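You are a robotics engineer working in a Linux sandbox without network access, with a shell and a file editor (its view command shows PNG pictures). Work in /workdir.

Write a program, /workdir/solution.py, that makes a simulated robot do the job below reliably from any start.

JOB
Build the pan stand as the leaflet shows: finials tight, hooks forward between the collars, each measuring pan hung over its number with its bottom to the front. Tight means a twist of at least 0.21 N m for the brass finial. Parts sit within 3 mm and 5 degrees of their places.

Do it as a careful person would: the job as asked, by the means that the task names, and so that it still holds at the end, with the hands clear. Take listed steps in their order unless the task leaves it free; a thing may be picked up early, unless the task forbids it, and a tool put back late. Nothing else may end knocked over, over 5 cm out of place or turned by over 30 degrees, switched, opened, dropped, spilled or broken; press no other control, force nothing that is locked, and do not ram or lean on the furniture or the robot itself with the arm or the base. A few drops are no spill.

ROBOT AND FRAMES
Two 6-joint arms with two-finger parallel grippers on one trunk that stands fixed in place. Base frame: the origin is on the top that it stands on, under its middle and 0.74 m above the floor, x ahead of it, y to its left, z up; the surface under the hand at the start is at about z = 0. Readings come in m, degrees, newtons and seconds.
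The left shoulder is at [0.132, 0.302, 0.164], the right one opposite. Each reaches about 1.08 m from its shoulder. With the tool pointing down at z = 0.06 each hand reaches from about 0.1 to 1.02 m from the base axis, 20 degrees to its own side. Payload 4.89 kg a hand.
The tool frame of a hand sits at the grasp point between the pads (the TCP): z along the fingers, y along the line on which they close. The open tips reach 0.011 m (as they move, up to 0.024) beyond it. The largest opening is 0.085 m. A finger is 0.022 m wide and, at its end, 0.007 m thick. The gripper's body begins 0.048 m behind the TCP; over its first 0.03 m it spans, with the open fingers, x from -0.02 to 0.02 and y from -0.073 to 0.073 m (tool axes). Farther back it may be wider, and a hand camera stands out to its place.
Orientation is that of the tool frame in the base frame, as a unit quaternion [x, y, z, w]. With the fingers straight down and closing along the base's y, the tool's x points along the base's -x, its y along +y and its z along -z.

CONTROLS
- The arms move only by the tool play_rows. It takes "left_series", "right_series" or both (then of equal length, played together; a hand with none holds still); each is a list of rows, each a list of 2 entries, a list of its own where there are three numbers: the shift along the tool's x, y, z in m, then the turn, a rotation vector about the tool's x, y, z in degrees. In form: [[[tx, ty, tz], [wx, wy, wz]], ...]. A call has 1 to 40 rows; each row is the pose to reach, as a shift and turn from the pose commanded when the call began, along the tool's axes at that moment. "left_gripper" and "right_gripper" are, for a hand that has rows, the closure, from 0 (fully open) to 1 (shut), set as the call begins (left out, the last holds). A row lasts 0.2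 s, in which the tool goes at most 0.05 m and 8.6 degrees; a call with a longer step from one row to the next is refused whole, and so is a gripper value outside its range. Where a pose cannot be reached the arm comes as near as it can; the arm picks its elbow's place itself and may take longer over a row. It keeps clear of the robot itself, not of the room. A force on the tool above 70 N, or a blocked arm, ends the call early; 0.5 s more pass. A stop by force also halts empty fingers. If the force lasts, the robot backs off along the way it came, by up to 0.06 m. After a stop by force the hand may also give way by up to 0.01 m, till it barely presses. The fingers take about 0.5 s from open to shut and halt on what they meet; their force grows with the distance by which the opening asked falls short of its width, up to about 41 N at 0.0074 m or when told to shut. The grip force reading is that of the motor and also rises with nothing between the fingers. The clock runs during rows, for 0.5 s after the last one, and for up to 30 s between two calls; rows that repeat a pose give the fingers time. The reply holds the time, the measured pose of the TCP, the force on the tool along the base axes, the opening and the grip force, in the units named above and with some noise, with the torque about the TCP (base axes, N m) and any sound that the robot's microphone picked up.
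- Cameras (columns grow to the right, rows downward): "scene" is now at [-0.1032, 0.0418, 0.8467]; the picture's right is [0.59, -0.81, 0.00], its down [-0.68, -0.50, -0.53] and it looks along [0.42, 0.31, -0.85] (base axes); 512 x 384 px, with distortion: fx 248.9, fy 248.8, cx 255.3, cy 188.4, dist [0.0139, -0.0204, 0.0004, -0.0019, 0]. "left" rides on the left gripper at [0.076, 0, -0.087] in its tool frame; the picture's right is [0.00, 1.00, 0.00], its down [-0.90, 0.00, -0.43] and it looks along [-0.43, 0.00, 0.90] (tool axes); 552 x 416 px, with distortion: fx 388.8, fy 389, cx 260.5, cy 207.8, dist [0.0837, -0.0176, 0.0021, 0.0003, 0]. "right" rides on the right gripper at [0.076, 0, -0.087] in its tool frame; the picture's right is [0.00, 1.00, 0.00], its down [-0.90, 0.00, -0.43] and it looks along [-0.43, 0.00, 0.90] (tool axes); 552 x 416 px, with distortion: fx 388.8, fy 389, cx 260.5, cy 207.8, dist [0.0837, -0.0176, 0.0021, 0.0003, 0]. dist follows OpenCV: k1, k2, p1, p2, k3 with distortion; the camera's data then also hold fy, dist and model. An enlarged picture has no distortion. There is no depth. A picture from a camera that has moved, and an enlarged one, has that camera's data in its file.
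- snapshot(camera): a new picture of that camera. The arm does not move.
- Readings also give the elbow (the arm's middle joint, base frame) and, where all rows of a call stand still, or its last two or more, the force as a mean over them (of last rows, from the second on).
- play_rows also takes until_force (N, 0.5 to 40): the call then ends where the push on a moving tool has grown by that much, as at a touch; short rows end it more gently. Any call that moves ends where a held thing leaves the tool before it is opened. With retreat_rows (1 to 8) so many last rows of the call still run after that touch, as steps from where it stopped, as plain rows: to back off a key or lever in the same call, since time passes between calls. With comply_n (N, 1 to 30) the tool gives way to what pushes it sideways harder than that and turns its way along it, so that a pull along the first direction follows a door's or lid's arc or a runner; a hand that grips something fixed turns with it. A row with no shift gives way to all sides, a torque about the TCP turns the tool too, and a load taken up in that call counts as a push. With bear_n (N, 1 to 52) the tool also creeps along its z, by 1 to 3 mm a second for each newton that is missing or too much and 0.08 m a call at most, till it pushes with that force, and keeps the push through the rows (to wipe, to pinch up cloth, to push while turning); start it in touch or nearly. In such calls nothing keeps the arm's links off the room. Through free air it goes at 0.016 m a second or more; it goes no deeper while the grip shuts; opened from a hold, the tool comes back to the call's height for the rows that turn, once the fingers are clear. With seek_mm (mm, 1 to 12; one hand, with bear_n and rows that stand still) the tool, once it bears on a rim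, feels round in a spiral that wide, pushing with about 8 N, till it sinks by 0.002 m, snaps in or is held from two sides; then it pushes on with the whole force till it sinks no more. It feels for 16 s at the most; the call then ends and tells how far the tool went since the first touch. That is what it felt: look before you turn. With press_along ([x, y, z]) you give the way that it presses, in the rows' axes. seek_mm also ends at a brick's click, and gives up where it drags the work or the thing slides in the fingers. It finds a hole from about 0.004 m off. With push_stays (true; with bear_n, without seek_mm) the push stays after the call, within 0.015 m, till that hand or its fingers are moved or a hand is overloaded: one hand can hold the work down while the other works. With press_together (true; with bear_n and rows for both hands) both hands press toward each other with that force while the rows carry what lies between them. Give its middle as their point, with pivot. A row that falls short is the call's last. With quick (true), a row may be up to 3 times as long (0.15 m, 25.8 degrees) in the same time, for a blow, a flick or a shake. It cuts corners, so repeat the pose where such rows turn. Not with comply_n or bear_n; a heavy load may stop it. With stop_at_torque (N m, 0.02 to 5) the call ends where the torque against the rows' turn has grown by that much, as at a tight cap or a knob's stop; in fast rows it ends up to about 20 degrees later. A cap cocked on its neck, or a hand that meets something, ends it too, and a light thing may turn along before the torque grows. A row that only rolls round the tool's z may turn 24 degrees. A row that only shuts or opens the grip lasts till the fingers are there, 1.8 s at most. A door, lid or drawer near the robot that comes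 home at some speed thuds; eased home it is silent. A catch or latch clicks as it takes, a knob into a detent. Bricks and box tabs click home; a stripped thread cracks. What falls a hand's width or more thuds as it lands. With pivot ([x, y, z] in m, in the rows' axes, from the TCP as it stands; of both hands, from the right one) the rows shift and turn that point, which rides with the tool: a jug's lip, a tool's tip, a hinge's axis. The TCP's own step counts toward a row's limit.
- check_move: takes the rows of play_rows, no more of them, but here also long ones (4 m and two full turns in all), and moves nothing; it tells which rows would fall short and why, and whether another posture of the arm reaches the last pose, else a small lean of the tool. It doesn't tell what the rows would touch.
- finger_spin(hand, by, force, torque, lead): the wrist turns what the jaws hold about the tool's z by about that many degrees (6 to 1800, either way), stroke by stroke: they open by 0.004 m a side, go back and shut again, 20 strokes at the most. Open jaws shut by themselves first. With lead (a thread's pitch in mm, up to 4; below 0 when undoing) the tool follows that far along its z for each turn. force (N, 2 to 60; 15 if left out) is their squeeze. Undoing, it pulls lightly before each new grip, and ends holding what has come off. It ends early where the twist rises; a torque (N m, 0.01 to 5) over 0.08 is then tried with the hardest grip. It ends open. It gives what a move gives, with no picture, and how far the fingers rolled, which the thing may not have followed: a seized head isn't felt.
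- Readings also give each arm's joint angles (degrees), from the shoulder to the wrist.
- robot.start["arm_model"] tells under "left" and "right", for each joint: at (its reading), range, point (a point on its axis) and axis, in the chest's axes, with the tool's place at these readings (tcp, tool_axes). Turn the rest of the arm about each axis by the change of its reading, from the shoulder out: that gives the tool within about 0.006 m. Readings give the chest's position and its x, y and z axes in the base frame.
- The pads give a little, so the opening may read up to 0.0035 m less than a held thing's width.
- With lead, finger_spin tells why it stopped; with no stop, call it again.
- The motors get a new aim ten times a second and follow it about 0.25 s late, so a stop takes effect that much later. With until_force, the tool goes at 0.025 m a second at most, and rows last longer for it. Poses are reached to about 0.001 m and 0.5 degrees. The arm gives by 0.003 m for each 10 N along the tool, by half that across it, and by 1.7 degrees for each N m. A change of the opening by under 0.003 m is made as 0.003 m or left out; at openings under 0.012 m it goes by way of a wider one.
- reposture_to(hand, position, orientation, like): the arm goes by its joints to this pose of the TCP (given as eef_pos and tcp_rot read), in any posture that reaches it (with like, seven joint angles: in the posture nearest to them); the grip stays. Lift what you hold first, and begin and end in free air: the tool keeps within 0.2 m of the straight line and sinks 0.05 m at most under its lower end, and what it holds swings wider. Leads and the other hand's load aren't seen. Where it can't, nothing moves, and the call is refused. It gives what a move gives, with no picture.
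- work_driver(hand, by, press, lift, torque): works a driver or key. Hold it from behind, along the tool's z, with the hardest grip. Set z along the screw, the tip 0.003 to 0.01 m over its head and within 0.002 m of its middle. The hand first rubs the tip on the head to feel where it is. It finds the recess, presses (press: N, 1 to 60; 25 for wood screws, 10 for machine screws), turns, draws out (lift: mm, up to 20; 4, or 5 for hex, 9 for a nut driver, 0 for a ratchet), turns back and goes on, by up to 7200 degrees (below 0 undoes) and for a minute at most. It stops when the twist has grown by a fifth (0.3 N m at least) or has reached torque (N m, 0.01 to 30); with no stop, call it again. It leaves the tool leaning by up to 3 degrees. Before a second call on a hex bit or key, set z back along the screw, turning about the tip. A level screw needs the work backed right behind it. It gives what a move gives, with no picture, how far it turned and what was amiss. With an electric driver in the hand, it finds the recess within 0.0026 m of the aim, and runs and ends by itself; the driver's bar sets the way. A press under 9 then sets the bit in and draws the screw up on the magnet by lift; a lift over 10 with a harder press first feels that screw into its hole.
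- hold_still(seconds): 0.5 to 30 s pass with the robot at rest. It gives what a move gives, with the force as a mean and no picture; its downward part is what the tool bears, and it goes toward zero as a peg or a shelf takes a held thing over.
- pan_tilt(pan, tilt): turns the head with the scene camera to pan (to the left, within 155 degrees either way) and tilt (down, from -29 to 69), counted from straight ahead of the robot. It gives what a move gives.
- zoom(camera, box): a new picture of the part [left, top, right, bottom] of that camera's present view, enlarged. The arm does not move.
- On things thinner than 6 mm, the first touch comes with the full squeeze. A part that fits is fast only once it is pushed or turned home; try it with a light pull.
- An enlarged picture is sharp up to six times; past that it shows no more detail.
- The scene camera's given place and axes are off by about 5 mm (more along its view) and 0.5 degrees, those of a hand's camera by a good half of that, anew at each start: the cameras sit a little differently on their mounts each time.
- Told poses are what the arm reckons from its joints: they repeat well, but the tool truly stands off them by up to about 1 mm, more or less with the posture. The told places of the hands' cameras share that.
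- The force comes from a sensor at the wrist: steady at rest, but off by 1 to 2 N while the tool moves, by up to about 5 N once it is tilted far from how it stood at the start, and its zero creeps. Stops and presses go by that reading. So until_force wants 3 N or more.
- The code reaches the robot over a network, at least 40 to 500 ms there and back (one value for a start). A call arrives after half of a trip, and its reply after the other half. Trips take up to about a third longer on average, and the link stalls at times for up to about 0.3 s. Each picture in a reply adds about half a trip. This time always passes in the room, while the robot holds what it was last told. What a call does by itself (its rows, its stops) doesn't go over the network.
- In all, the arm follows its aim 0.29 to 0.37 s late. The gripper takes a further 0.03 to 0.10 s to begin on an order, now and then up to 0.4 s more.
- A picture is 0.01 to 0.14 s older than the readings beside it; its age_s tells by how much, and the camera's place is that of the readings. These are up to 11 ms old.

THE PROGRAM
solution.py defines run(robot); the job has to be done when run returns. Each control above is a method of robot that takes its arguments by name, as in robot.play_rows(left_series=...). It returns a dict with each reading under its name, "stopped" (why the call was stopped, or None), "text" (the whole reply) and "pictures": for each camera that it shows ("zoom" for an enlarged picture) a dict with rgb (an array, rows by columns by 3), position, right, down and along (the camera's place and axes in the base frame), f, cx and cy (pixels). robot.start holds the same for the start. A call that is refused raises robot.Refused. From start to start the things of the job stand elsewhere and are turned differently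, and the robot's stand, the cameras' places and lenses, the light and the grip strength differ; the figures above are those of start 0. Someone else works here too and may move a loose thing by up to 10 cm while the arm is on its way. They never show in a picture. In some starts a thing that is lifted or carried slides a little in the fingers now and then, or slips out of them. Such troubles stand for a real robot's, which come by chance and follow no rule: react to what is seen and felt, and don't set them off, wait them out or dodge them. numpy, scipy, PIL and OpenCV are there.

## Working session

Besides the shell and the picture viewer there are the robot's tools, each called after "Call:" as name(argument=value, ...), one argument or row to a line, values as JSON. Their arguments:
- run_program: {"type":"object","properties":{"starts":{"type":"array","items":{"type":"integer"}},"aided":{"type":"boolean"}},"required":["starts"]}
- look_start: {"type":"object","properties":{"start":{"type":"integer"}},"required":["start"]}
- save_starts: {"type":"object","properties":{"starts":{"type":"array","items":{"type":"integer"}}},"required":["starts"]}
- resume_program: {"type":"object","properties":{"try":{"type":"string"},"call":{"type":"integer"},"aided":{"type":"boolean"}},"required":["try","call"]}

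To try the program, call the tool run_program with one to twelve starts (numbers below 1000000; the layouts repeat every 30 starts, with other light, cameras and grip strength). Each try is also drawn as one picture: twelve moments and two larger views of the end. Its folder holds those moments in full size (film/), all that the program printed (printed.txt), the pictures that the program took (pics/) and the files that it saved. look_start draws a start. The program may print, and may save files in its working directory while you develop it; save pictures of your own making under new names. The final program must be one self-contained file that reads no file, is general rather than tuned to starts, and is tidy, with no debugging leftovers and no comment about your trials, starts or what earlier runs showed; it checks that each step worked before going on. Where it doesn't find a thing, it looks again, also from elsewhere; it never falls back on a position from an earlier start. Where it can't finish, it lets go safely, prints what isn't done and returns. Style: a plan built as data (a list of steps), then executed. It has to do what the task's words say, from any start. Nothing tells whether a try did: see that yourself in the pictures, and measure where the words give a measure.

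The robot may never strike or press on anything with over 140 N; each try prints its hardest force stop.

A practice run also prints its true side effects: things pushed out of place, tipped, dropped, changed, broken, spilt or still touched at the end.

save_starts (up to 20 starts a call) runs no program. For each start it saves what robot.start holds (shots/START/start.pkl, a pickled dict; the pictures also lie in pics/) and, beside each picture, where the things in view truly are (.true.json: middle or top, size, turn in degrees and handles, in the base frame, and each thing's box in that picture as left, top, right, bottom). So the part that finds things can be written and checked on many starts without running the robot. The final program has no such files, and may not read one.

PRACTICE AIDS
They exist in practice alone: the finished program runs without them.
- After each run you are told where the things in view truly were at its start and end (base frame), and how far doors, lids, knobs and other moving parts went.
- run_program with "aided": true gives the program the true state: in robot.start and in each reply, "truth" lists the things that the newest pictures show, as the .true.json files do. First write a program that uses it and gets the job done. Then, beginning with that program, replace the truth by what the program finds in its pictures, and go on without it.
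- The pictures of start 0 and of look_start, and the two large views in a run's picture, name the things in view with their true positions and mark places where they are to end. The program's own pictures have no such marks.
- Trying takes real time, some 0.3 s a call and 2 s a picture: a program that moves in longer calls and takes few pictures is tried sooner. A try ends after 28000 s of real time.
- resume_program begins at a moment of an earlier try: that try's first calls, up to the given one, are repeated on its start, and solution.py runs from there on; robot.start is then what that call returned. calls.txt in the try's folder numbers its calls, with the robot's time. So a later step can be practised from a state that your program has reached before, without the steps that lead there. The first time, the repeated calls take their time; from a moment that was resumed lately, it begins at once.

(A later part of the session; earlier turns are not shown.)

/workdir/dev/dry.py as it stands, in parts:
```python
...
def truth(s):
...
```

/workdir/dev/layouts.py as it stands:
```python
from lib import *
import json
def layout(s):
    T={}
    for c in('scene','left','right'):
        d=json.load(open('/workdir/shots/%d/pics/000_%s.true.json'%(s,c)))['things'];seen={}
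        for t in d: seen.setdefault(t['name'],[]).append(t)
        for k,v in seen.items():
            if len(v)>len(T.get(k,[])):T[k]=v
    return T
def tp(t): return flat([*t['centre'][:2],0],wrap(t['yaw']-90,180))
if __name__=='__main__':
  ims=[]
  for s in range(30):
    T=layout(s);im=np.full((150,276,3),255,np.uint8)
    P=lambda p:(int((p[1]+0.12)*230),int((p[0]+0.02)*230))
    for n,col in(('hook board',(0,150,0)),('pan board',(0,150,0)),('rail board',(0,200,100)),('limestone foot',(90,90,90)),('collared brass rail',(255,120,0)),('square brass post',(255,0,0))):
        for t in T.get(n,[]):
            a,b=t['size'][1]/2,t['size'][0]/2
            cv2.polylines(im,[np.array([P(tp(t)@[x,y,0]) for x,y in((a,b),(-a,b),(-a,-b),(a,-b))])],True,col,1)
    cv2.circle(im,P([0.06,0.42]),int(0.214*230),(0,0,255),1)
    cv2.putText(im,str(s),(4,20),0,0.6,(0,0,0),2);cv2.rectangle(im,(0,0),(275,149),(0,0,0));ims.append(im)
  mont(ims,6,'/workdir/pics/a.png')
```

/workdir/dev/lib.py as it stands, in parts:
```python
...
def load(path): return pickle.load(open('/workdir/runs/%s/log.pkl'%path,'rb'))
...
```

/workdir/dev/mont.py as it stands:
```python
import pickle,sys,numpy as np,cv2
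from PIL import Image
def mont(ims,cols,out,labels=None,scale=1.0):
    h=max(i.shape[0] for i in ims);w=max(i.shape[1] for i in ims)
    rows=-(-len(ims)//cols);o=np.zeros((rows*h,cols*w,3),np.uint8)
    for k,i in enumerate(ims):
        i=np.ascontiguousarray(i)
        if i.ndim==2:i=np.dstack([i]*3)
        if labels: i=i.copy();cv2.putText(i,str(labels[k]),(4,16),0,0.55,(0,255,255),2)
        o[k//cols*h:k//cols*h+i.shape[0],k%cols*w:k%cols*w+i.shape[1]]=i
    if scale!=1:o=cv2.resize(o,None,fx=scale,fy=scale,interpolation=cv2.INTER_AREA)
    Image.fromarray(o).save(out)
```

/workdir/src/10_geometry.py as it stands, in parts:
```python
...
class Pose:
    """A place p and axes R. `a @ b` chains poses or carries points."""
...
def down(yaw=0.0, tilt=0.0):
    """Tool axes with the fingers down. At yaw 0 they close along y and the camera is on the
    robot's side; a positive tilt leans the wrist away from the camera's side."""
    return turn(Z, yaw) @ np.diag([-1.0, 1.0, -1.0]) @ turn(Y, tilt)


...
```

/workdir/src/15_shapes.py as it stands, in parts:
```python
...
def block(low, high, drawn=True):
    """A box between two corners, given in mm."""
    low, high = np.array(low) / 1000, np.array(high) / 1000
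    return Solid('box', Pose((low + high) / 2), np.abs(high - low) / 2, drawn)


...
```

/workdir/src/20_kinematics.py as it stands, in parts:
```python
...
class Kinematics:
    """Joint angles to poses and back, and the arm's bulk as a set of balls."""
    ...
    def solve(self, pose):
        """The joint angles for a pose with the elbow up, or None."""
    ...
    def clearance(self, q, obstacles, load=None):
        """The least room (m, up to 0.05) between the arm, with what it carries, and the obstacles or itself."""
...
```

```bash
cd /workdir; cat src/80*.py; cat dev/debug.py dev/dry.py dev/mk.py
```

```text
# ---------------------------------------------------------------- the steps

SWAY = (4, 3, 0, 0, 0, 0.7)


def grips_from(points, yaws, tilts, openings):
    return [(Pose(point, down(yaw, tilt)), opening)
            for tilt in tilts for yaw in yaws for point in points for opening in openings]


class Builder(Handler):

    def stand(self, foot):
        """The finished stand's posts and rail, on a foot."""
        solids = [block([-10, y - 10, 0], [10, y + 10, 245]) for y in SOCKETS] + [block([-10, -172, 222], [12, 172, 238])]
        return [solid.placed(foot) for solid in solids]

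    def foot_room(self, foot, parts):
        """The least gap, seen from above, between the foot's slab and the main bodies of some parts."""
        rim = foot @ stroke([[0.06, 0.185, 0], [-0.06, 0.185, 0], [-0.06, -0.185, 0], [0.06, -0.185, 0], [0.06, 0.185, 0]], 0.008)[:, :3]
        bodies = [part.solids()[0] for part in parts]
        return min(Solid('box', flat(body.pose.p, part.pose.yaw), [*body.half[:2], 1]).distance(rim).min()
                   for part, body in zip(parts, bodies))

    def choose_site(self):
        """Where the foot has to stand for the arm to get at all of the stand."""
        kin, here = self.hand.kin, self.foot.pose
        boards = [part for name, part in self.parts.items() if 'board' in name]
        tools = [Pose([0, y, z], down(0)) for y in (-0.16, -0.1, 0, 0.1, 0.16) for z in (0.26, 0.3)]
        sweep = [kin.solve(Pose(kin.points[0] + turn(Z, a) @ [0.45, 0, 0.13], down(a))) for a in range(-40, 70, 6)]

        def merit(foot):
            q = [kin.solve(foot @ tool) for tool in tools]
            if any(angles is None for angles in q):
                return -1
            arm = min(kin.clearance(q, self.fixtures).min(), kin.clearance(sweep, self.stand(foot)).min())
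            shift = max(np.linalg.norm((foot @ [0, y, 0] - here @ [0, y, 0]) * [1, 3, 0]) for y in (-0.16, 0.16))
            return min(arm, 0.03) + 2 * min(self.foot_room(foot, boards), 0.008) - 0.03 * shift

        self.site = here
        for scale in (2, 2, 1, 1, 0.5, 0.5):
            steps = itertools.product((0, 0.015, -0.015), (0, 0.006, -0.006), (0, 2, -2))
            self.site = max((flat(self.site.p + scale * np.array([x, y, 0]), self.site.yaw + scale * yaw)
                             for x, y, yaw in steps), key=merit)

    def clear_site(self):
        """Lays the rail on its board if it lies where the foot has to go."""
        if self.foot_room(self.site, [self.rail]) < 0.012:
            self.lay_rail()

    def lay_rail(self):
        board = self.parts['rail board'].pose
        self.study_rail()
        roll = turn(Y, -90 * (self.rail.pose.R[2, 0] > 0.7))
        self.shift(self.rail, self.rail_grips, 0.014, [board @ Pose([0, 0, 0.025], roll)])

    def slide_foot(self, free):
        """Draws the foot to its site by those of its sockets that are empty."""
        hand, foot = self.hand, self.foot
        for _ in range(5):
            off = {y: np.linalg.norm((self.site @ [0, y, 0] - foot.pose @ [0, y, 0]) * [1, 0.5, 0]) for y in free}
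            for y in sorted(free, key=lambda y: -off[y]):
                grips = grips_from([[0.002, y, 0.054]], [0], (30, 36, 24, 42), [0.05])
                if off[y] > 0.006 and self.choose(foot, grips):
                    break
            else:
                return
            self.reach(foot, lambda: grips)
            if abs(hand.grip(0) - 0.028) < 0.003:
                socket, other, way = foot.pose @ [0, y, 0], foot.pose @ [0, -y, 0], self.site @ [0, y, 0]
                way = (way - socket) * [1, 1, 0]
                before, after = socket - other, socket + way - other
                swing = np.degrees(np.arctan2(np.cross(before, after)[2], before @ after))
                self.held, self.grip = foot, hand.pose.inv() @ foot.pose
                hand.line(hand.aim.turned(Z, swing, socket).shifted(way), 0.04)
            self.let_go(0.05)
            foot.pose = foot.pose.levelled()
            view = self.look_at(foot.pose.p, 0.38)
            if not (view and self.refit(foot, [view])):
                self.search(foot)

    def set_post(self, name, y):
        """Stands a post in the socket at y along the foot."""
        hand, post, foot = self.hand, self.parts[name], self.foot
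        seat = Pose([0, y, FLOOR])
        self.take(post, lambda: grips_from([[0, 0, 0.187]], [0], (25, 31, 19, 37), [0.04]), 0.016,
                  [foot.pose @ seat, foot.pose @ seat.shifted(0.06 * Z)], lift=0.06)
        over = foot.pose @ seat.shifted(0.034 * Z)
        views = self.inspect([over @ Pose([0.012, -0.2 * y, 0.006]), over], 3, 3,
                             [[-0.045, -0.045, 0], [0.045, 0.045, 0]])
        foot.pose = fit(views, FOOT_MARKS, foot.pose, [2, 2, 0, 0, 0, 0.5])
        self.put(foot.pose @ seat.shifted(0.03 * Z))
        short = self.lower(foot.pose @ seat, 15)
        print('   short', short, hand.force)
        if short > 0.006:
            hand.line(over @ self.grip.inv())
            raise Trouble('the %s does not go into its socket' % name)
        self.let_go(0.04)
        post.rest(foot, seat)
        if not self.refit(post, [self.look()]):
            raise Trouble('the %s does not stand in its socket' % name)

    def study_rail(self):
        """Finds out how the rail is rolled; afterwards its z runs along the holes."""
        rail = self.rail
        if rail.lost:
            self.search(rail)
            rail.lost = False
        yaw = wrap(rail.pose.yaw if abs(rail.pose.R[2, 0]) < 0.7 else (rail.pose @ Pose(R=turn(Y, 90))).yaw, 180)
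        views = []
        for leans in ((0, 8, 16), (32, 40, -30)):
            view = self.look_from(camera_over(rail.pose.p, 0.33, lean, yaw, yaw) for lean in leans)
            if view:
                ends = [rail.pose @ [[-0.04, y - 0.05, 0], [0.04, y + 0.05, 0]] for y in (-0.14, 0.14)]
                views += [view] + [self.look(end) for end in ends]
        pose = fit(views, BAR, flat(rail.pose.p, yaw), (6, 6, 6, 2, 18, 2), spreads=(1, 0.5, 0.2, 0, 0))
        rolls = [pose, pose.nudged([0, 0, 0, 0, -90, 0])]
        holes = [support(views, HOLES, pose) for pose in rolls]
        print('   rail', round(support(views, BAR, pose), 2), pose, holes)
        if support(views, BAR, pose) < rail.enough or max(holes) < 1.5 * min(holes):
            raise Trouble('the holes of the rail are not to be made out')
        rail.pose = rolls[int(np.argmax(holes))]

    def rail_grips(self):
        side = Pose(R=turn(Y, 90 * (self.rail.pose.R[2, 0] > 0.7)))
        return [(side @ grip, opening)
                for grip, opening in grips_from([[0, 0, 0.0178], [0, 0, 0.02]], (90, -90), (15, 25, 0, -15, 35), (0.032, 0.025, 0.021))]

    def find_stud(self, post):
        """Measures how a post leans and returns the tip of its stud."""
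        top = post.pose @ [0, 0, 0.21]
        view = self.look_from(Pose(top + [x, 0, 0.06], down(0, tilt)) for x, tilt in ((0.025, 25), (0.04, 30), (0.06, 35)))
        post.rest(self.foot, Pose([0, np.copysign(0.16, post.local.p[1]), FLOOR]))
        if view:
            views = [view, self.look(top + [[-0.02, -0.02, 0], [0.02, 0.02, 0]])]
            view.screens = views[1].screens = view.screens + (self.rail.solids() if self.rail.base else [])
            if self.refit(post, views, (0.2, 0.2, 0, 1, 1, 1)):
                return post.pose @ [0, 0, 0.222]
        raise Trouble('the %s is not in its socket' % post.name)

    def set_rail(self):
        """Lowers the rail onto one stud, then brings its other hole over the other stud, as the posts have play."""
        hand, rail, foot = self.hand, self.rail, self.foot
        posts = [self.parts['post 1'], self.parts['post 2']]
        a, b = (self.find_stud(post) for post in posts)
        print('   studs', foot.pose.inv() @ a, foot.pose.inv() @ b)
        seat = foot.pose @ Pose([0, 0, FLOOR + 0.207])
        self.study_rail()
        self.take(rail, self.rail_grips, 0.014, [seat, seat.shifted(0.045 * Z)])
        over = seat.shifted(0.045 * Z)
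        self.inspect([over @ Pose([0.015, 0.01, 0.005]), over], 1, 3)
        way = unit((b - a) * [1, 1, 0])
        level = flat(a, np.degrees(np.arctan2(-way[0], way[1]))) @ Pose([0, 0.16, 0.007])
        slant = level.turned(level.R[:, 0], 2.2, a)
        shift = way * ((b - a) @ way - 0.32)
        self.put(slant.shifted(0.005 * Z))
        for pose in (slant.shifted(-0.007 * Z), slant.shifted(shift - 0.007 * Z), level.shifted(shift - 0.008 * Z)):
            print('   ', self.put(pose, 0.015, until_force=6), hand.force, hand.reply['left_torque'])
        self.put(seat.shifted(0.012 * Z), 0.015, until_force=6)
        short = self.lower(seat, 10)
        print('   short', short, hand.force)
        if short > 0.005:
            self.put(over)
            raise Trouble('the rail does not go onto the studs')
        self.let_go(0.03)
        rail.rest(foot, foot.pose.inv() @ seat)
        self.refit(rail, [self.look()], SWAY)

    def set_finial(self, name, post):
        """Screws a finial down on a stud."""
        hand, finial, post = self.hand, self.parts[name], self.parts[post]
        seat = flat(self.find_stud(post) - 0.008 * Z)
        straight = grips_from([[0, 0, 0.0262]], (0, 45, -45, 90, -90), [0], [0.05])
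        if not self.choose(finial, straight):
            slanted = [(Pose([0, 0, 0.009], down(yaw, tilt)) @ Pose(-0.0195 * Z), 0.05) for tilt in (15, 25) for yaw in (0, 45, -45, 90)]
            places = [flat(self.parts['hook board'].pose @ [0.09, y, 0.012]) for y in (-0.02, -0.05, -0.08)]
            self.shift(finial, lambda: slanted, 0.028, [p for p in places if self.room(p @ straight[0][0], 0.05) > 0.016])
        self.take(finial, lambda: straight, 0.028, [seat, seat.shifted(0.04 * Z)])
        over = seat.shifted(0.02 * Z)
        self.inspect([over @ Pose([0.025, 0.012, 0.005]), over], 1, 0.5, [[-0.025, -0.025, 0], [0.025, 0.025, 0.02]])
        self.put(seat.shifted(0.012 * Z))
        print('   short', self.lower(seat.shifted(0.006 * Z), 5), hand.force)
        top = hand.pose.p[2]
        for _ in range(5):
            reply = hand.read(self.robot.finger_spin(hand='left', by=1200, force=15, torque=0.3, lead=1.25))
            print('   spun', top - hand.pose.p[2], seat.inv() @ hand.pose @ self.grip, hand.force)
            if reply['stopped']:
                break
        hand.aim = hand.pose
        self.let_go(0.045, 0.04)
        finial.rest(post, Pose([0, 0, 0.214]))
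        self.refit(finial, [self.look()], (1, 1, 4, 0, 0, 0))

    def set_hook(self, name, y):
        """Lowers a hook between two collars. It is held by the fingers' corners, which fit between them too."""
        hand, hook, rail = self.hand, self.parts[name], self.rail
        seat = Pose([0, y, 0.0092])
        grips = [(Pose(R=down(yaw, tilt)) @ Pose([0.0045, 0, -0.0191]), 0.032) for tilt in (35, 28) for yaw in (90, -90)]
        self.take(hook, lambda: grips, 0.019, [rail.pose @ seat, rail.pose @ seat.shifted(0.04 * Z)], [rail], lift=0.04)
        over = rail.pose @ seat.shifted([0.002, 0, 0.03])
        views = self.inspect([over @ Pose([0.018, 0.01, 0.004]), over], 0, 3, [[-0.025, -0.02, 0], [0.04, 0.02, -0.05]])
        if not self.refit(rail, views, SWAY):
            raise Trouble('the rail is not to be seen under the hook')
        for offset in ([0.001, 0, 0.026], [0.001, 0, 0.018], [0, 0, 0.016]):
            self.put(rail.pose @ seat.shifted(offset), 0.02, until_force=6)
            print('    ', (rail.pose @ seat).inv() @ hand.pose @ self.grip, hand.force)
        short = self.lower(rail.pose @ seat, 8)
        print('   short', short, hand.force)
        if short > 0.008:
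            hand.line(hand.aim.shifted(0.02 * Z), 0.03)
            raise Trouble('the %s does not go over the rail' % name)
        self.look()
        self.let_go(0.032)
        hook.rest(rail, seat)
        view = self.look()
        print('   hook', self.refit(rail, [view], SWAY), self.refit(hook, [view]), hook.local)

    def hang_pan(self, name, hook):
        hand, pan, hook, rail = self.hand, self.parts[name], self.parts[hook], self.rail
        radius, depth = np.array(PANS[name]) / 1000
        ring = np.array([radius + 0.0523, 0, 0.00125 - depth])
        low, tip = WIRE[2:] / 1000
        way = unit(tip - low)

        def hung(point, lean):
            R = turn(Y, -lean) @ np.array([Z, -Y, X]).T
            return hook.pose @ Pose(point - R @ ring, R)

        view = self.look_from(camera_over(hook.pose @ low, 0.17, lean, rail.pose.yaw, rail.pose.yaw) for lean in (45, 55, 35))
        views = [view, self.look(hook.pose @ [[0, -0.04, 0.01], [0.04, 0.04, -0.055]])]
        print('   seen', self.refit(rail, views, SWAY), self.refit(hook, views, (0.3, 2, 0.3, 1, 2, 2)), hook.local)
        grips = [(Pose([0, 0, 0.015 - depth], down(yaw, tilt)) @ Pose((0.007 - finger_tip(2 * radius)) * Z), 2 * radius + 0.018)
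                 for tilt in (12, 0, 24, -12) for yaw in (150, -150, 130, -130, 170, -170, 110, -110)]
        self.take(pan, lambda: grips, 2 * radius,
                  [hung(tip + 0.02 * way, 12), hung(low, -8)], [hook])
        print('   width', hand.opening)
        before = hung(tip + 0.015 * way, 12)
        views = self.inspect([before.shifted([0.025, 0.012, 0.012]), before], 2, 3,
                             ring + [[-0.03, -0.03, 0], [0.03, 0.03, 0]], 1.5)
        for pose in (hung(tip + 0.005 * way, 12), hung(tip - 0.008 * way, 12), hung(low + 0.001 * way, 5), hung(low - 0.003 * Z, -8)):
            print('    ', self.put(pose, 0.02, until_force=5), hand.force)
        self.let_go(2 * radius + 0.014)
        pan.rest(hook, hook.pose.inv() @ pan.pose)
        before = pan.pose
        print('   pan', self.refit(pan, [self.look()], (3, 3, 6, 3, 6, 3)), before.inv() @ pan.pose)


def execute(builder, plan):
    for k, (name, step, *arguments) in enumerate(plan):
        for _ in range(3):
            try:
                step(*arguments)
                break
            except Trouble as trouble:
                print('%s: %s' % (name, trouble))
                if isinstance(trouble, Slipped):
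                    builder.forget()
        else:
            print('Not done:', ', '.join(name for name, *_ in plan[k:]))
            return


def run(robot):
    builder = Builder(robot)
    plan = [('clearing the way', builder.park_right_arm),
            ('finding the wall', builder.find_wall),
            ('finding the parts', builder.survey),
            ('calibrating the camera', builder.calibrate),
            ('choosing a site', builder.choose_site),
            ('clearing the site', builder.clear_site),
            ('foot', builder.slide_foot, (-0.16, 0.16)),
            ('post 1', builder.set_post, 'post 1', -0.16),
            ('foot', builder.slide_foot, (0.16,)),
            ('post 2', builder.set_post, 'post 2', 0.16),
            ('rail', builder.set_rail),
            ('finial 1', builder.set_finial, 'finial 1', 'post 1'),
            ('finial 2', builder.set_finial, 'finial 2', 'post 2')]
    plan += [('hook %d' % k, builder.set_hook, 'hook %d' % (5 - k), y / 1000) for k, y in enumerate(SEATS, 1)]
    plan += [(name, builder.hang_pan, name, 'hook %d' % (5 - k)) for k, name in enumerate(PANS, 1)]
    execute(builder, plan)


# ---- dev only
import pickle,time,traceback
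np.set_printoptions(precision=4,suppress=True,linewidth=200)
LOG=[];STEP=[''];NCALL=[0];TRUTH={}
_fit,_score,_look=fit,Part.score,Bench.look
def _plain(shape): return [(s.kind,s.pose.p,s.pose.R,s.half,s.drawn) for s in shape]
def look(self,at=None):
    v=_look(self,at);v.n=len(LOG)
    LOG.append(dict(step=STEP[0],call=NCALL[0],rgb=cv2.imencode('.png',v.rgb)[1],pose=(v.pose.p,v.pose.R),tool=(v.tool.p,v.tool.R),f=v.f,centre=v.centre,dist=v.dist,opening=self.hand.opening,fits=[],held=self.held and self.held.name,grip=self.grip and (self.grip.p.copy(),self.grip.R),
      parts={n:(p.pose.p,p.pose.R) for n,p in self.parts.items() if p.pose is not None}))
    return v
Bench.look=look
def fit(views,shape,pose,*a,**k):
    out=_fit(views,shape,pose,*a,**k)
    for v in views:
        if hasattr(v,'n'): LOG[v.n]['fits'].append((_plain(shape),(pose.p,pose.R),(out.p,out.R),_plain(v.screens)))
    return out
_refit,_spot=Bench.refit,Bench.spot
def refit(self,part,views,*a,**k):
    before=part.pose;S=[]
    def sc(s,vs,p): r=_score(s,vs,p);S.append((r,p));return r
    Part.score=sc;ok=_refit(self,part,views,*a,**k);Part.score=_score
    print('   refit',part.name,[v.n for v in views],'%.2f'%S[0][0],'' if ok else 'FAILED',before.inv()@S[0][1]);return ok
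def spot(self,part,views,*a,**k):
    S=[]
    def sc(s,vs,p): r=_score(s,vs,p);S.append(r);return r
    Part.score=sc;ok=_spot(self,part,views,*a,**k);Part.score=_score
    print('   spot',part.name,[v.n for v in views],np.round(sorted(S)[::-1][:3],2),part.pose if ok else 'FAILED');return ok
Bench.refit,Bench.spot=refit,spot
_inspect=Handler.inspect
def inspect(self,*a,**k):
    before=self.grip;S=[]
    def sc(s,vs,p): r=_score(s,vs,p);S.append(r);return r
    Part.score=sc
    try: return _inspect(self,*a,**k)
    finally:
        Part.score=_score;print('   inspect',len(LOG)-1,np.round(S,2),self.grip and before.inv()@self.grip)
Handler.inspect=inspect
class Spy:
    def __init__(s,r): s.r=r;s.start=r.start;s.Refused=r.Refused;s.clock=0
    def __getattr__(s,n):
        def call(**k):
            NCALL[0]+=1;r=getattr(s.r,n)(**k);s.clock=r.get('clock',s.clock)
            t=r['text'].split('clock')[0].strip() if n not in('snapshot','zoom') else ''
            if r.get('stopped') or n in('finger_spin',) or 'seek_mm' in k or any(w in r['text'] for w in('leant','out of reach','sound','heard','click','thud')): print('   #%d %s'%(NCALL[0],n),'|',brief(r['text']))
            return r
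        return call
def brief(t):
    return ' '.join(l for l in t.split('\n') if not l.startswith(('left_','right_','chest','head','clock','left joints','right joints')))[:500].replace('the force on the tool changed by as much as was asked; the commanded pose now lies on the row\'s line, as far along as the tool got','touch')
_run=run;_execute=globals().get('execute')
def run(robot):
    t0=time.time();spy=Spy(robot)
    if RESUME: spy.start={**RESUME['start'],**RESUME['reply'],'pictures':{'left':RESUME['lens']}}
    START[0]=spy.start
    import sys,io
    out=sys.stdout;sys.stdout=buf=io.StringIO()
    try: _run(spy)
    except Exception: print(traceback.format_exc())
    sys.stdout=out;open('notes.txt','w').write(buf.getvalue());print(STEP[0],'|',buf.getvalue().strip().split('\n')[-1][:200])
    print('END clock %.0f real %.0f calls %d pics %d'%(spy.clock,time.time()-t0,NCALL[0],len(LOG)))
    pickle.dump(LOG,open('log.pkl','wb'))
def _state(b):
    P=lambda p:None if p is None else (p.p,p.R)
    d={k:P(v) for k,v in vars(b).items() if isinstance(v,Pose)}
    other={k:v for k,v in vars(b).items() if isinstance(v,(int,float,str,bool,np.floating))}
    return dict(poses=d,other=other,parts={n:P(p.pose) for n,p in b.parts.items()},bases={n:p.base and p.base.name for n,p in b.parts.items()},fixtures=_plain(b.fixtures),aim=P(b.hand.aim),held=b.held and b.held.name,
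      start={k:v for k,v in START[0].items() if k in('arm_model','chest position')},lens={k:(np.zeros((416,552,3),np.uint8) if k=='rgb' else v) for k,v in START[0]['pictures']['left'].items()},
      reply={k:v for k,v in b.hand.reply.items() if k.startswith('left')},call=NCALL[0])
START=[None];RESUME=None;UNTIL=None;STATES={}
def execute(b,plan):
    first=0
    if RESUME:
        first=RESUME['index'];NCALL[0]=RESUME['call']
        for k,v in RESUME['poses'].items(): setattr(b,k,Pose(*v))
        for k,v in RESUME['other'].items(): setattr(b,k,v)
        for k,v in RESUME['parts'].items(): b.parts[k].pose=v and Pose(*v)
        for k,v in RESUME['bases'].items():
            if v: b.parts[k].rest(b.parts[v],b.parts[v].pose.inv()@b.parts[k].pose)
        b.fixtures=[Solid(k,Pose(p,R),h,d) for k,p,R,h,d in RESUME['fixtures']];b.hand.aim=Pose(*RESUME['aim'])
        if RESUME['held']: b.hold(b.parts[RESUME['held']],b.grip)
    def wrapped(index,name,step):
        def f(*args):
            if index not in STATES: STATES[index]=dict(_state(b),index=index,name=name);pickle.dump(STATES,open('states.pkl','wb'))
            if UNTIL is not None and index>=UNTIL: raise SystemExit
            STEP[0]=name;print('== %d %s #%d t=%.0f'%(index,name,NCALL[0],b.robot.clock))
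            step(*args)
            if 'site' in name: print('   foot',b.foot.pose,'site',b.site,'wall',b.wall,'mount',CAMERA.inv()@b.mount)
        return f
    plan=[(name,wrapped(k,name,step),*args) for k,(name,step,*args) in enumerate(plan)][first:]
    try:
        if _execute: _execute(b,plan)
        else:
            for name,step,*args in plan: step(*args)
        STATES[first+len(plan)]=dict(_state(b),index=first+len(plan),name='end');pickle.dump(STATES,open('states.pkl','wb'))
    except SystemExit: pass
"""Runs the plan without vision or physics on a layout, to test the motion planning."""
from layouts import *
import io,contextlib,lib
G=vars(lib)
def truth(s):
    T=layout(s);hb=tp(T['hook board'][0]) if 'hook board' in T else flat(np.mean([t['centre'] for t in T['square brass post']],0)*[1,1,0]+[0.1,0,0])
    foot=tp(T['limestone foot'][0]) if 'limestone foot' in T else flat(hb.p+[-0.1,0.34,0])
    r=T['collared brass rail'][0];rail=tp(r).shifted(r['centre'][2]*Z)
    if s in(5,17,23,28): rail=rail@Pose(R=turn(Y,-90))
    rb=tp(T['rail board'][0]) if 'rail board' in T else (rail.levelled() if rail.p[2]>0.02 else flat(foot.p+[0.19,0,0]))
    pb=tp(T['pan board'][0]) if 'pan board' in T else flat([hb.p[0]-0.008,foot.p[1]+0.335,0])
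    P={'foot':foot,'hook board':hb,'rail':rail,'rail board':rb,'pan board':pb}
    for k,t in enumerate(sorted(T['brass finial'],key=lambda t:t['centre'][1]),1): P['finial %d'%k]=flat([*t['centre'][:2],0.012])
    for n,(x,y) in zip(PANS,((-0.045,-0.05),(0.113,0.05),(-0.045,0.05),(0.113,-0.05))): P[n]=pb@flat([x,y,0.012+PANS[n][1]/1000],180)
    return P
class Dummy:
    def __init__(s,tool): s.tool=tool;s.screens=[];s.pose=tool@CAMERA;s.twin=None
class Dry:
    Refused=RuntimeError
    def __init__(s,start): s.start=start;s.r={k:v for k,v in start.items() if k.startswith('left')};s.r.update(text='',stopped=None,right_eef_pos=[0,-1,0]);s.rows=0;s.worst=(1,'');s.step='';s.width=0.028;s.kin=Kinematics(start)
    def set(s,P):
        q=s.kin.solve(P);a=np.zeros(7)
        if q is None: s.worst=(-1,s.step+' unreachable');q=s.b.hand.q
        a[JOINTS]=q;s.r.update({'left_eef_pos':P.p,'left_tcp_rot':Rotation.from_matrix(P.R).as_quat(),'left_joint angles':a});return q
    def play_rows(s,left_series=None,left_gripper=None,**k):
        if left_series:
            qs=[s.set(s.b.hand.aim@Pose(p,turn(w,1))) for p,w in left_series];s.rows+=len(qs)+3
            if np.abs(np.diff([s.b.hand.q]+qs,axis=0)).max()>30: s.worst=(-2,s.step+' jump')
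            s.worst=min(s.worst,(s.kin.clearance(qs[::2],s.b.obstacles()).min(),s.step))
        if left_gripper is not None: s.r['left_opening']=s.width if left_gripper==1 else (1-left_gripper)*FULL_OPENING
        return dict(s.r)
    def finger_spin(s,**k): s.set(s.b.hand.pose.shifted(-0.0075*Z));return dict(s.r,stopped='twist',text='twist')
def patch(P,robot):
    G['fit']=lambda views,shape,guess,*a,**k:guess
    G['support']=lambda views,shape,pose:0.9 if shape is not HOLES or abs(pose.R[:,2]@robot.b.rail.pose.R[:,2])>0.7 else 0.1
    Bench.look=lambda b,at=None:Dummy(b.hand.pose)
    def spot(b,part,*a,**k):
        if part.pose is None or part.lost: part.pose=P[part.name]
        return True
    Bench.spot=spot
    def wall(b):
        robot.b=b;b.wall=P['hook board'].p[0]-0.612;b.fixtures.append(block([-900,-2000,0],[b.wall*1000,2000,2000]))
    Bench.find_wall=wall;Bench.park_right_arm=lambda b:None
    def lower(b,pose,force=8): b.put(pose);return 0.0
    Handler.lower=lower
    if not hasattr(Handler,'_reach'): Handler._reach=Handler.reach
    def reach(b,part,*a,**k):
        robot.width={'foot':.028,'post':.016,'rail':.014,'fini':.028,'hook':.019}.get(part.name[:4]) or PANS[part.name][0]/500
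        c=Handler._reach(b,part,*a,**k);robot.log.append((part.name,round(angle(b.hand.pose.R[:,2],-Z))));return c
    Handler.reach=reach
_choose=Handler.choose;WHY=['']
def choose(b,part,grips,goals=(),but=()):
    c=_choose(b,part,grips,goals,but)
    if c is None and VERBOSE:
        def room(g,o): return min([b.room(part.pose@g,o,[part]),b.room(backed(part.pose@g,HOVER),o)]+[b.room(x@g,o,[part,*but]) for x in goals])
        g,o=max(grips,key=lambda go:room(*go))
        WHY[0]='%s at %s wall %.3f tool %s: '%(part.name,part.pose.p,b.wall,(part.pose@g).R[:,2])+' | '.join([blame(b,part.pose@g,o,[part]),blame(b,backed(part.pose@g,HOVER),o)]+[blame(b,x@g,o,[part,*but]) for x in goals])+(' foot %s'%b.foot.pose.p[:2])
    return c
Handler.choose=choose;VERBOSE=os.environ.get('V')
def dry(s,hook=None):
    P=truth(s);robot=Dry(pickle.load(open('/workdir/shots/%d/start.pkl'%s,'rb')));robot.log=[];patch(P,robot);fails=[]
    def execute(b,plan):
        robot.b=b
        for name,step,*a in plan:
            robot.step=name;t=time.time()
            try:
                if hook: hook(b,name,P)
                step(*a)
            except Trouble as e:
                fails.append('%s: %s'%(name,e) if not VERBOSE else '\n    %s: %s'%(name,WHY[0] if 'no room' in str(e) or 'no place' in str(e) else e))
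                if b.held: b.held.pose=Pose([5,5,5]);b.held=b.grip=b.hand.load=None
                if not name.startswith(('hook','fin')) and 'pan' not in name: break
            if time.time()-t>25: fails.append('%s slow %.0f'%(name,time.time()-t))
    G['execute']=execute
    with contextlib.redirect_stdout(io.StringIO()): G['run'](robot)
    return robot,fails,P
if __name__=='__main__':
    for s in map(int,sys.argv[1:]):
        t=time.time();r,fails,P=dry(s);b=r.b
        print(s,'%.0fs rows %d'%(time.time()-t,r.rows),'worst %.0f %s'%(r.worst[0]*1000,r.worst[1]),'move',np.round((b.foot.pose.p-P['foot'].p)[:2]*1000),'%.0f'%b.foot.pose.yaw,'takes',len(r.log),*fails,flush=True)
import sys,glob,pickle,base64,zlib,ast,os
# usage: mk.py [from=RUN:INDEX] [until=N] [extra.py] [final]
o=dict(a.split('=') for a in sys.argv[1:] if '=' in a)
s=''.join(open(f).read() for f in sorted(glob.glob('/workdir/src/[0-9]*.py')))
if 'final' not in sys.argv:
    s+=''.join(open(a).read() for a in sys.argv[1:] if a.endswith('.py'))
    s+=open('/workdir/dev/debug.py').read()
if 'from' in o:
    run,k=o['from'].split(':');run=sorted(glob.glob('/workdir/runs/%s*'%run))[-1]
    st=pickle.load(open(run+'/states.pkl','rb'))[int(k)]
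    s+='import base64,zlib\nRESUME=pickle.loads(zlib.decompress(base64.b64decode(%r)))\n'%base64.b64encode(zlib.compress(pickle.dumps(st)))
    print('resume',os.path.basename(run),'call',st['call'],st['name'])
if 'until' in o: s+='UNTIL=%s\n'%o['until']
ast.parse(s);open('/workdir/solution.py','w').write(s)
```

```bash
cd /workdir; python3 dev/mk.py; cat dev/lib.py | head -60; cat dev/layouts.py; cat > dev/v40.py <<'E'
from dry import *
for s in range(30):
    P=truth(s);w=P['hook board'].p[0]-0.612
    f=lambda n:'%s %s %3.0f'%(n[:6],np.round(P[n].p[:2]*1000).astype(int),P[n].yaw)
    print(s,'wall %.0f'%(w*1000),f('foot'),f('rail board'),f('rail'),'z%.0f'%(P['rail'].p[2]*1000),f('hook board'),f('pan board'))
E
cd dev; python3 v40.py
```

```text
import sys,pickle,glob,time,os
sys.path.insert(0,'/workdir/dev')
from mont import mont
for f in sorted(glob.glob('/workdir/src/[0-9]*.py')): exec(compile(open(f).read(),f,'exec'))
np.set_printoptions(precision=3,suppress=True,linewidth=200)
def pic(r): return list(r['pictures'].values())[0]
def overlay(view,items,scale=1,crop=None):
    im=cv2.resize(view.rgb,None,fx=scale,fy=scale,interpolation=cv2.INTER_CUBIC).copy()
    allp=[]
    for shape,pose in items:
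        pts,px,n,_=view.edges(shape,pose)
        if not len(px): continue
        w=agreement(view,shape,pose)[:,1]**2
        allp.append(px)
        for p,ww in zip(px,w):
            q=np.round((p+0.5)*scale-0.5).astype(int)
            cv2.rectangle(im,tuple(q-(scale>1)*0),tuple(q+1),(0,255,255) if ww>0.15 else (255,0,255),-1)
    if crop and allp:
        c=(np.vstack(allp).min(0)+np.vstack(allp).max(0))/2*scale
        w,h=crop; x=int(np.clip(c[0]-w/2,0,max(im.shape[1]-w,0)));y=int(np.clip(c[1]-h/2,0,max(im.shape[0]-h,0)))
        im=im[y:y+h,x:x+w]
    return im
def matches(view, shape, pose, blur):
    rows, pixels, normals,_ = view.edges(shape, pose)
    if not len(rows):
        return rows, pixels, normals, np.zeros(0)
    offsets, clear = view.steps(pixels, normals, 2.5 * blur)
    weight = clear ** 2 * np.exp(-0.5 * (offsets / blur) ** 2)
    best = np.arange(len(rows)), weight.argmax(1)
    return rows, pixels + offsets[best][:, None] * normals, normals, weight[best]
def dimfit(groups,par,free,blurs=(5,3,2,1.5,1,1,1),prior=3.0):
    """groups: list of (views, maker(par)->(shape,pose)); par: dict; free: names. Fits by re-matching edges."""
    par=dict(par);p0=dict(par)
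    for blur in blurs:
        rows=[];res=[];W=[]
        for views,maker in groups:
            shape,pose=maker(par)
            for v in views:
                eye=pose.inv()@v.pose.p
                def allpts(shape,pose,like=None):
                    eye=pose.inv()@v.pose.p
                    r=[s.edges(eye,step) for s in shape if s.drawn]
                    return r
                pts,tgt,nrm,w=matches(v,shape,pose,blur);pts=pts[:,:3]
                if not len(pts): continue
                # attach each point to its solid, in normalised solid coordinates
                step=4*min(np.linalg.norm(s.pose.p-eye) for s in shape)/v.f[0]
                own=np.zeros(len(pts),int);bd=np.full(len(pts),9.)
                for k,s in enumerate(shape):
                    if not s.drawn: continue
                    e=s.edges(eye,step)[:,:3]
                    if not len(e): continue
                    d=np.linalg.norm(pts[:,None]-e[None],axis=2).min(1);own[d<bd]=k;bd=np.minimum(bd,d)
                loc=np.array([(shape[k].pose.inv()@p)/np.maximum(shape[k].half,1e-9) for k,p in zip(own,pts)])
                def miss(pp):
                    sh,po=maker(pp);P=np.zeros_like(pts)
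                    for k in set(own): P[own==k]=sh[k].pose@(loc[own==k]*sh[k].half)
                    return ((v.project(po@P)-tgt)*nrm).sum(1)
                m=miss(par);J=np.stack([(miss({**par,n:par[n]+0.01})-m)/0.01 for n in free],1)
                rows.append(J);res.append(m);W.append(w)
from lib import *
import json
def layout(s):
    T={}
    for c in('scene','left','right'):
        d=json.load(open('/workdir/shots/%d/pics/000_%s.true.json'%(s,c)))['things'];seen={}
        for t in d: seen.setdefault(t['name'],[]).append(t)
        for k,v in seen.items():
            if len(v)>len(T.get(k,[])):T[k]=v
    return T
def tp(t): return flat([*t['centre'][:2],0],wrap(t['yaw']-90,180))
if __name__=='__main__':
  ims=[]
  for s in range(30):
    T=layout(s);im=np.full((150,276,3),255,np.uint8)
    P=lambda p:(int((p[1]+0.12)*230),int((p[0]+0.02)*230))
    for n,col in(('hook board',(0,150,0)),('pan board',(0,150,0)),('rail board',(0,200,100)),('limestone foot',(90,90,90)),('collared brass rail',(255,120,0)),('square brass post',(255,0,0))):
        for t in T.get(n,[]):
            a,b=t['size'][1]/2,t['size'][0]/2
            cv2.polylines(im,[np.array([P(tp(t)@[x,y,0]) for x,y in((a,b),(-a,b),(-a,-b),(a,-b))])],True,col,1)
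    cv2.circle(im,P([0.06,0.42]),int(0.214*230),(0,0,255),1)
    cv2.putText(im,str(s),(4,20),0,0.6,(0,0,0),2);cv2.rectangle(im,(0,0),(275,149),(0,0,0));ims.append(im)
  mont(ims,6,'/workdir/pics/a.png')
0 wall -214 foot [297 410]   3 rail b [474 425]  -4 rail [488 470]  -2 z27 hook b [398  63]   1 pan bo [375 750]   0
1 wall -227 foot [290 423]   0 rail b [478 425]   0 rail [463 393] -14 z26 hook b [385  85]   0 pan bo [377 758]   0
2 wall -226 foot [281 524]   7 rail b [470 520]   0 rail [470 520]   0 z25 hook b [386 184]   0 pan bo [375 850]   0
3 wall -207 foot [302 508]  -2 rail b [463 519]   3 rail [478 487] -25 z24 hook b [405 166]   0 pan bo [397 843]   0
4 wall -220 foot [299 421]   1 rail b [460 418]  -2 rail [446 486] -13 z25 hook b [392  63]   0 pan bo [379 752]  -2
5 wall -219 foot [286 417]   4 rail b [470 420]   0 rail [418 451]   0 z9 hook b [393  81]   5 pan bo [385 752]   0
6 wall -218 foot [298 464]   2 rail b [474 472]   1 rail [452 494] -12 z24 hook b [394 122]   5 pan bo [375 800]   0
7 wall -247 foot [215 462]   2 rail b [425 469]  -6 rail [425 469]  -6 z25 hook b [365 112]  -2 pan bo [329 797]   3
8 wall -223 foot [279 408]  -2 rail b [444 419]  -1 rail [445 446]  14 z27 hook b [389  59]  -2 pan bo [375 750]   0
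9 wall -198 foot [299 471]   3 rail b [499 476]  -7 rail [481 451] -10 z27 hook b [414 116]  -6 pan bo [406 806]   0
10 wall -227 foot [293 409]  -4 rail b [470 420]   0 rail [435 485]   7 z22 hook b [385  85]   0 pan bo [375 750]   0
11 wall -280 foot [259 570]   1 rail b [420 570]   0 rail [454 574] -24 z20 hook b [332 222]  -5 pan bo [324 905]   0
12 wall -217 foot [288 514]   1 rail b [456 572] -19 rail [456 572] -19 z25 hook b [395 183]   0 pan bo [374 843]   1
13 wall -257 foot [240 562]  -1 rail b [428 577] -14 rail [428 577] -14 z25 hook b [355 227]   2 pan bo [325 900]   0
14 wall -218 foot [273 463]  -5 rail b [470 433] -30 rail [470 433] -30 z25 hook b [394 126]   3 pan bo [377 808]   4
15 wall -229 foot [267 522]   0 rail b [459 517]   5 rail [459 517]   5 z25 hook b [383 170]  -3 pan bo [379 872]   1
16 wall -276 foot [236 570]   0 rail b [457 572]  -5 rail [457 572]  -5 z25 hook b [336 230]  -3 pan bo [328 905]   0
17 wall -221 foot [287 462]   4 rail b [477 462]   0 rail [532 468]  -2 z9 hook b [391 132]   3 pan bo [375 813]   1
18 wall -251 foot [244 570]   2 rail b [433 626]  32 rail [433 626]  32 z24 hook b [361 226]  -8 pan bo [326 923]   0
19 wall -227 foot [289 414]  -8 rail b [497 412]  -6 rail [497 412]  -6 z25 hook b [385  85]   0 pan bo [380 752]   5
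20 wall -207 foot [300 564]  -6 rail b [475 561] -10 rail [457 600]   4 z24 hook b [405 217]   3 pan bo [397 899]   0
21 wall -211 foot [292 409]   5 rail b [494 417]  -9 rail [471 404] -27 z23 hook b [401  70]   3 pan bo [378 751]  -3
22 wall -277 foot [251 568]  -8 rail b [434 567]   0 rail [423 631] -15 z25 hook b [335 219]  -2 pan bo [325 900]   0
23 wall -220 foot [279 406]  -2 rail b [479 417]   0 rail [533 454]  -1 z9 hook b [392  61]  -6 pan bo [379 764]   4
24 wall -274 foot [258 375]  -2 rail b [445 363]   3 rail [445 363]   3 z25 hook b [338  28]   1 pan bo [325 720]   0
25 wall -264 foot [231 423]   5 rail b [436 429]   3 rail [458 403]   0 z27 hook b [348  82]  -1 pan bo [340 758]   0
26 wall -257 foot [223 471]  -2 rail b [452 481]  21 rail [452 481]  21 z22 hook b [355 103]  -7 pan bo [325 800]   0
27 wall -211 foot [303 411]  -5 rail b [469 415] -12 rail [469 415] -12 z25 hook b [401  65]  -5 pan bo [379 762]  -2
28 wall -219 foot [306 424] -16 rail b [470 420]   0 rail [531 471]   3 z9 hook b [393  72]   5 pan bo [376 760]  -1
29 wall -202 foot [285 407]   1 rail b [447 420]  -1 rail [447 420]  -1 z25 hook b [410  75]   2 pan bo [375 772]   5
```

```bash
cd /workdir/dev; cat > v41.py <<'E'
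from dry import *
kin=Kinematics(pickle.load(open('/workdir/shots/0/start.pkl','rb')))
for wall in(-0.205,-0.255):
  fx=[block([-900,-2000,-900],[900,2000,0]),block([-160,-40,0],[0,40,900]),block([-900,0,720],[100,2000,800]),block([-900,-2000,0],[wall*1000,2000,2000])]
  for z in(0.265,0.30):
    print('wall',wall,'z',z,'   x:',np.arange(0.22,0.42,0.02))
    for y in np.arange(0.2,0.8,0.05):
        row=[]
        for x in np.arange(0.22,0.42,0.02):
            q=kin.solve(Pose([x,y,z],down(0)))
            row.append('   -' if q is None else '%4.0f'%(kin.clearance([q],fx)[0]*1000))
        print('%.2f'%y,*row)
print(kin.points,kin.limits,kin.offset)
E
python3 v41.py
```

```text
wall -0.205 z 0.265    x: [0.22 0.24 0.26 0.28 0.3  0.32 0.34 0.36 0.38 0.4 ]
0.20  -90  -76  -61  -44  -27   -9   10   29   48   50
0.25 -119 -102  -84  -65  -46  -26   -5   15   36   50
0.30 -129 -112  -94  -75  -55  -35  -14    7   29   50
0.35 -113 -106  -94  -79  -61  -43  -23   -2   19   40
0.40    -  -52  -57  -53  -43  -29  -13    4   23   43
0.45    -  -58  -31   -6   -5    1   11   24   40   50
0.50  -31  -26  -19  -10   11   31   45   50   50   50
0.55   -5    8   19   30   38   50   50   50   50   50
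0.60   35   47   50   50   50   50   50   50   50   50
0.65   50   50   50   50   50   50   50   50   50   50
0.70   50   50   50   50   50   50   50   50   50   50
0.75   50   50   50   50   50   50   50   50   50   50
0.80   50   50   50   50   50   50   50   50   50   50
wall -0.205 z 0.3    x: [0.22 0.24 0.26 0.28 0.3  0.32 0.34 0.36 0.38 0.4 ]
0.20  -89  -75  -61  -45  -28  -11    7   25   44   50
0.25 -115  -99  -82  -64  -45  -26   -7   13   33   50
0.30 -122 -107  -90  -72  -53  -34  -14    6   26   47
0.35 -106 -100  -89  -75  -58  -41  -22   -3   17   38
0.40    -  -46  -51  -48  -39  -27  -12    4   22   40
0.45    -  -52  -26   -2   -2    3   12   24   38   50
0.50  -24  -19  -14   -6   13   33   45   50   50   50
0.55    1   13   23   33   39   50   50   50   50   50
0.60   39   50   50   50   50   50   50   50   50   50
0.65   50   50   50   50   50   50   50   50   50   50
0.70   50   50   50   50   50   50   50   50   50   50
0.75   50   50   50   50   50   50   50   50   50   50
0.80   50   50   50   50   50   50   50   50   50   50
wall -0.255 z 0.265    x: [0.22 0.24 0.26 0.28 0.3  0.32 0.34 0.36 0.38 0.4 ]
0.20  -40  -26  -11    6   23   41   50   50   50   50
0.25  -69  -52  -34  -15    4   24   45   50   50   50
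0.30  -79  -62  -44  -25   -5   15   36   50   50   50
0.35  -63  -56  -44  -29  -11    7   27   48   50   50
0.40    -  -27   -7   -3    7   21   37   50   50   50
0.45    -  -58  -31   -6   18   39   50   50   50   50
0.50  -31  -26  -19  -10   11   31   50   50   50   50
0.55   -5    8   19   30   38   50   50   50   50   50
0.60   35   47   50   50   50   50   50   50   50   50
0.65   50   50   50   50   50   50   50   50   50   50
0.70   50   50   50   50   50   50   50   50   50   50
0.75   50   50   50   50   50   50   50   50   50   50
0.80   50   50   50   50   50   50   50   50   50   50
wall -0.255 z 0.3    x: [0.22 0.24 0.26 0.28 0.3  0.32 0.34 0.36 0.38 0.4 ]
0.20  -39  -25  -11    5   22   39   50   50   50   50
0.25  -65  -49  -32  -14    5   24   43   50   50   50
0.30  -72  -57  -40  -22   -3   16   36   50   50   50
0.35  -56  -50  -39  -25   -8    9   28   47   50   50
0.40    -  -22   -1    2   11   23   38   50   50   50
0.45    -  -52  -26   -2   20   41   50   50   50   50
0.50  -24  -19  -14   -6   13   33   50   50   50   50
0.55    1   13   23   33   39   50   50   50   50   50
0.60   39   50   50   50   50   50   50   50   50   50
0.65   50   50   50   50   50   50   50   50   50   50
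0.70   50   50   50   50   50   50   50   50   50   50
0.75   50   50   50   50   50   50   50   50   50   50
0.80   50   50   50   50   50   50   50   50   50   50
[[ 0.06   0.42   0.164]
 [ 0.132  0.302  0.164]
 [-0.029  0.357  0.575]
 [ 0.302  0.56   0.519]
 [ 0.368  0.451  0.519]
 [ 0.454  0.504  0.419]] [[-170.  170.]
 [ -95.  112.]
 [   2.  164.]
 [ -66.  273.]
 [-170.  170.]
 [-175.  175.]] 0.13402774433951328
```

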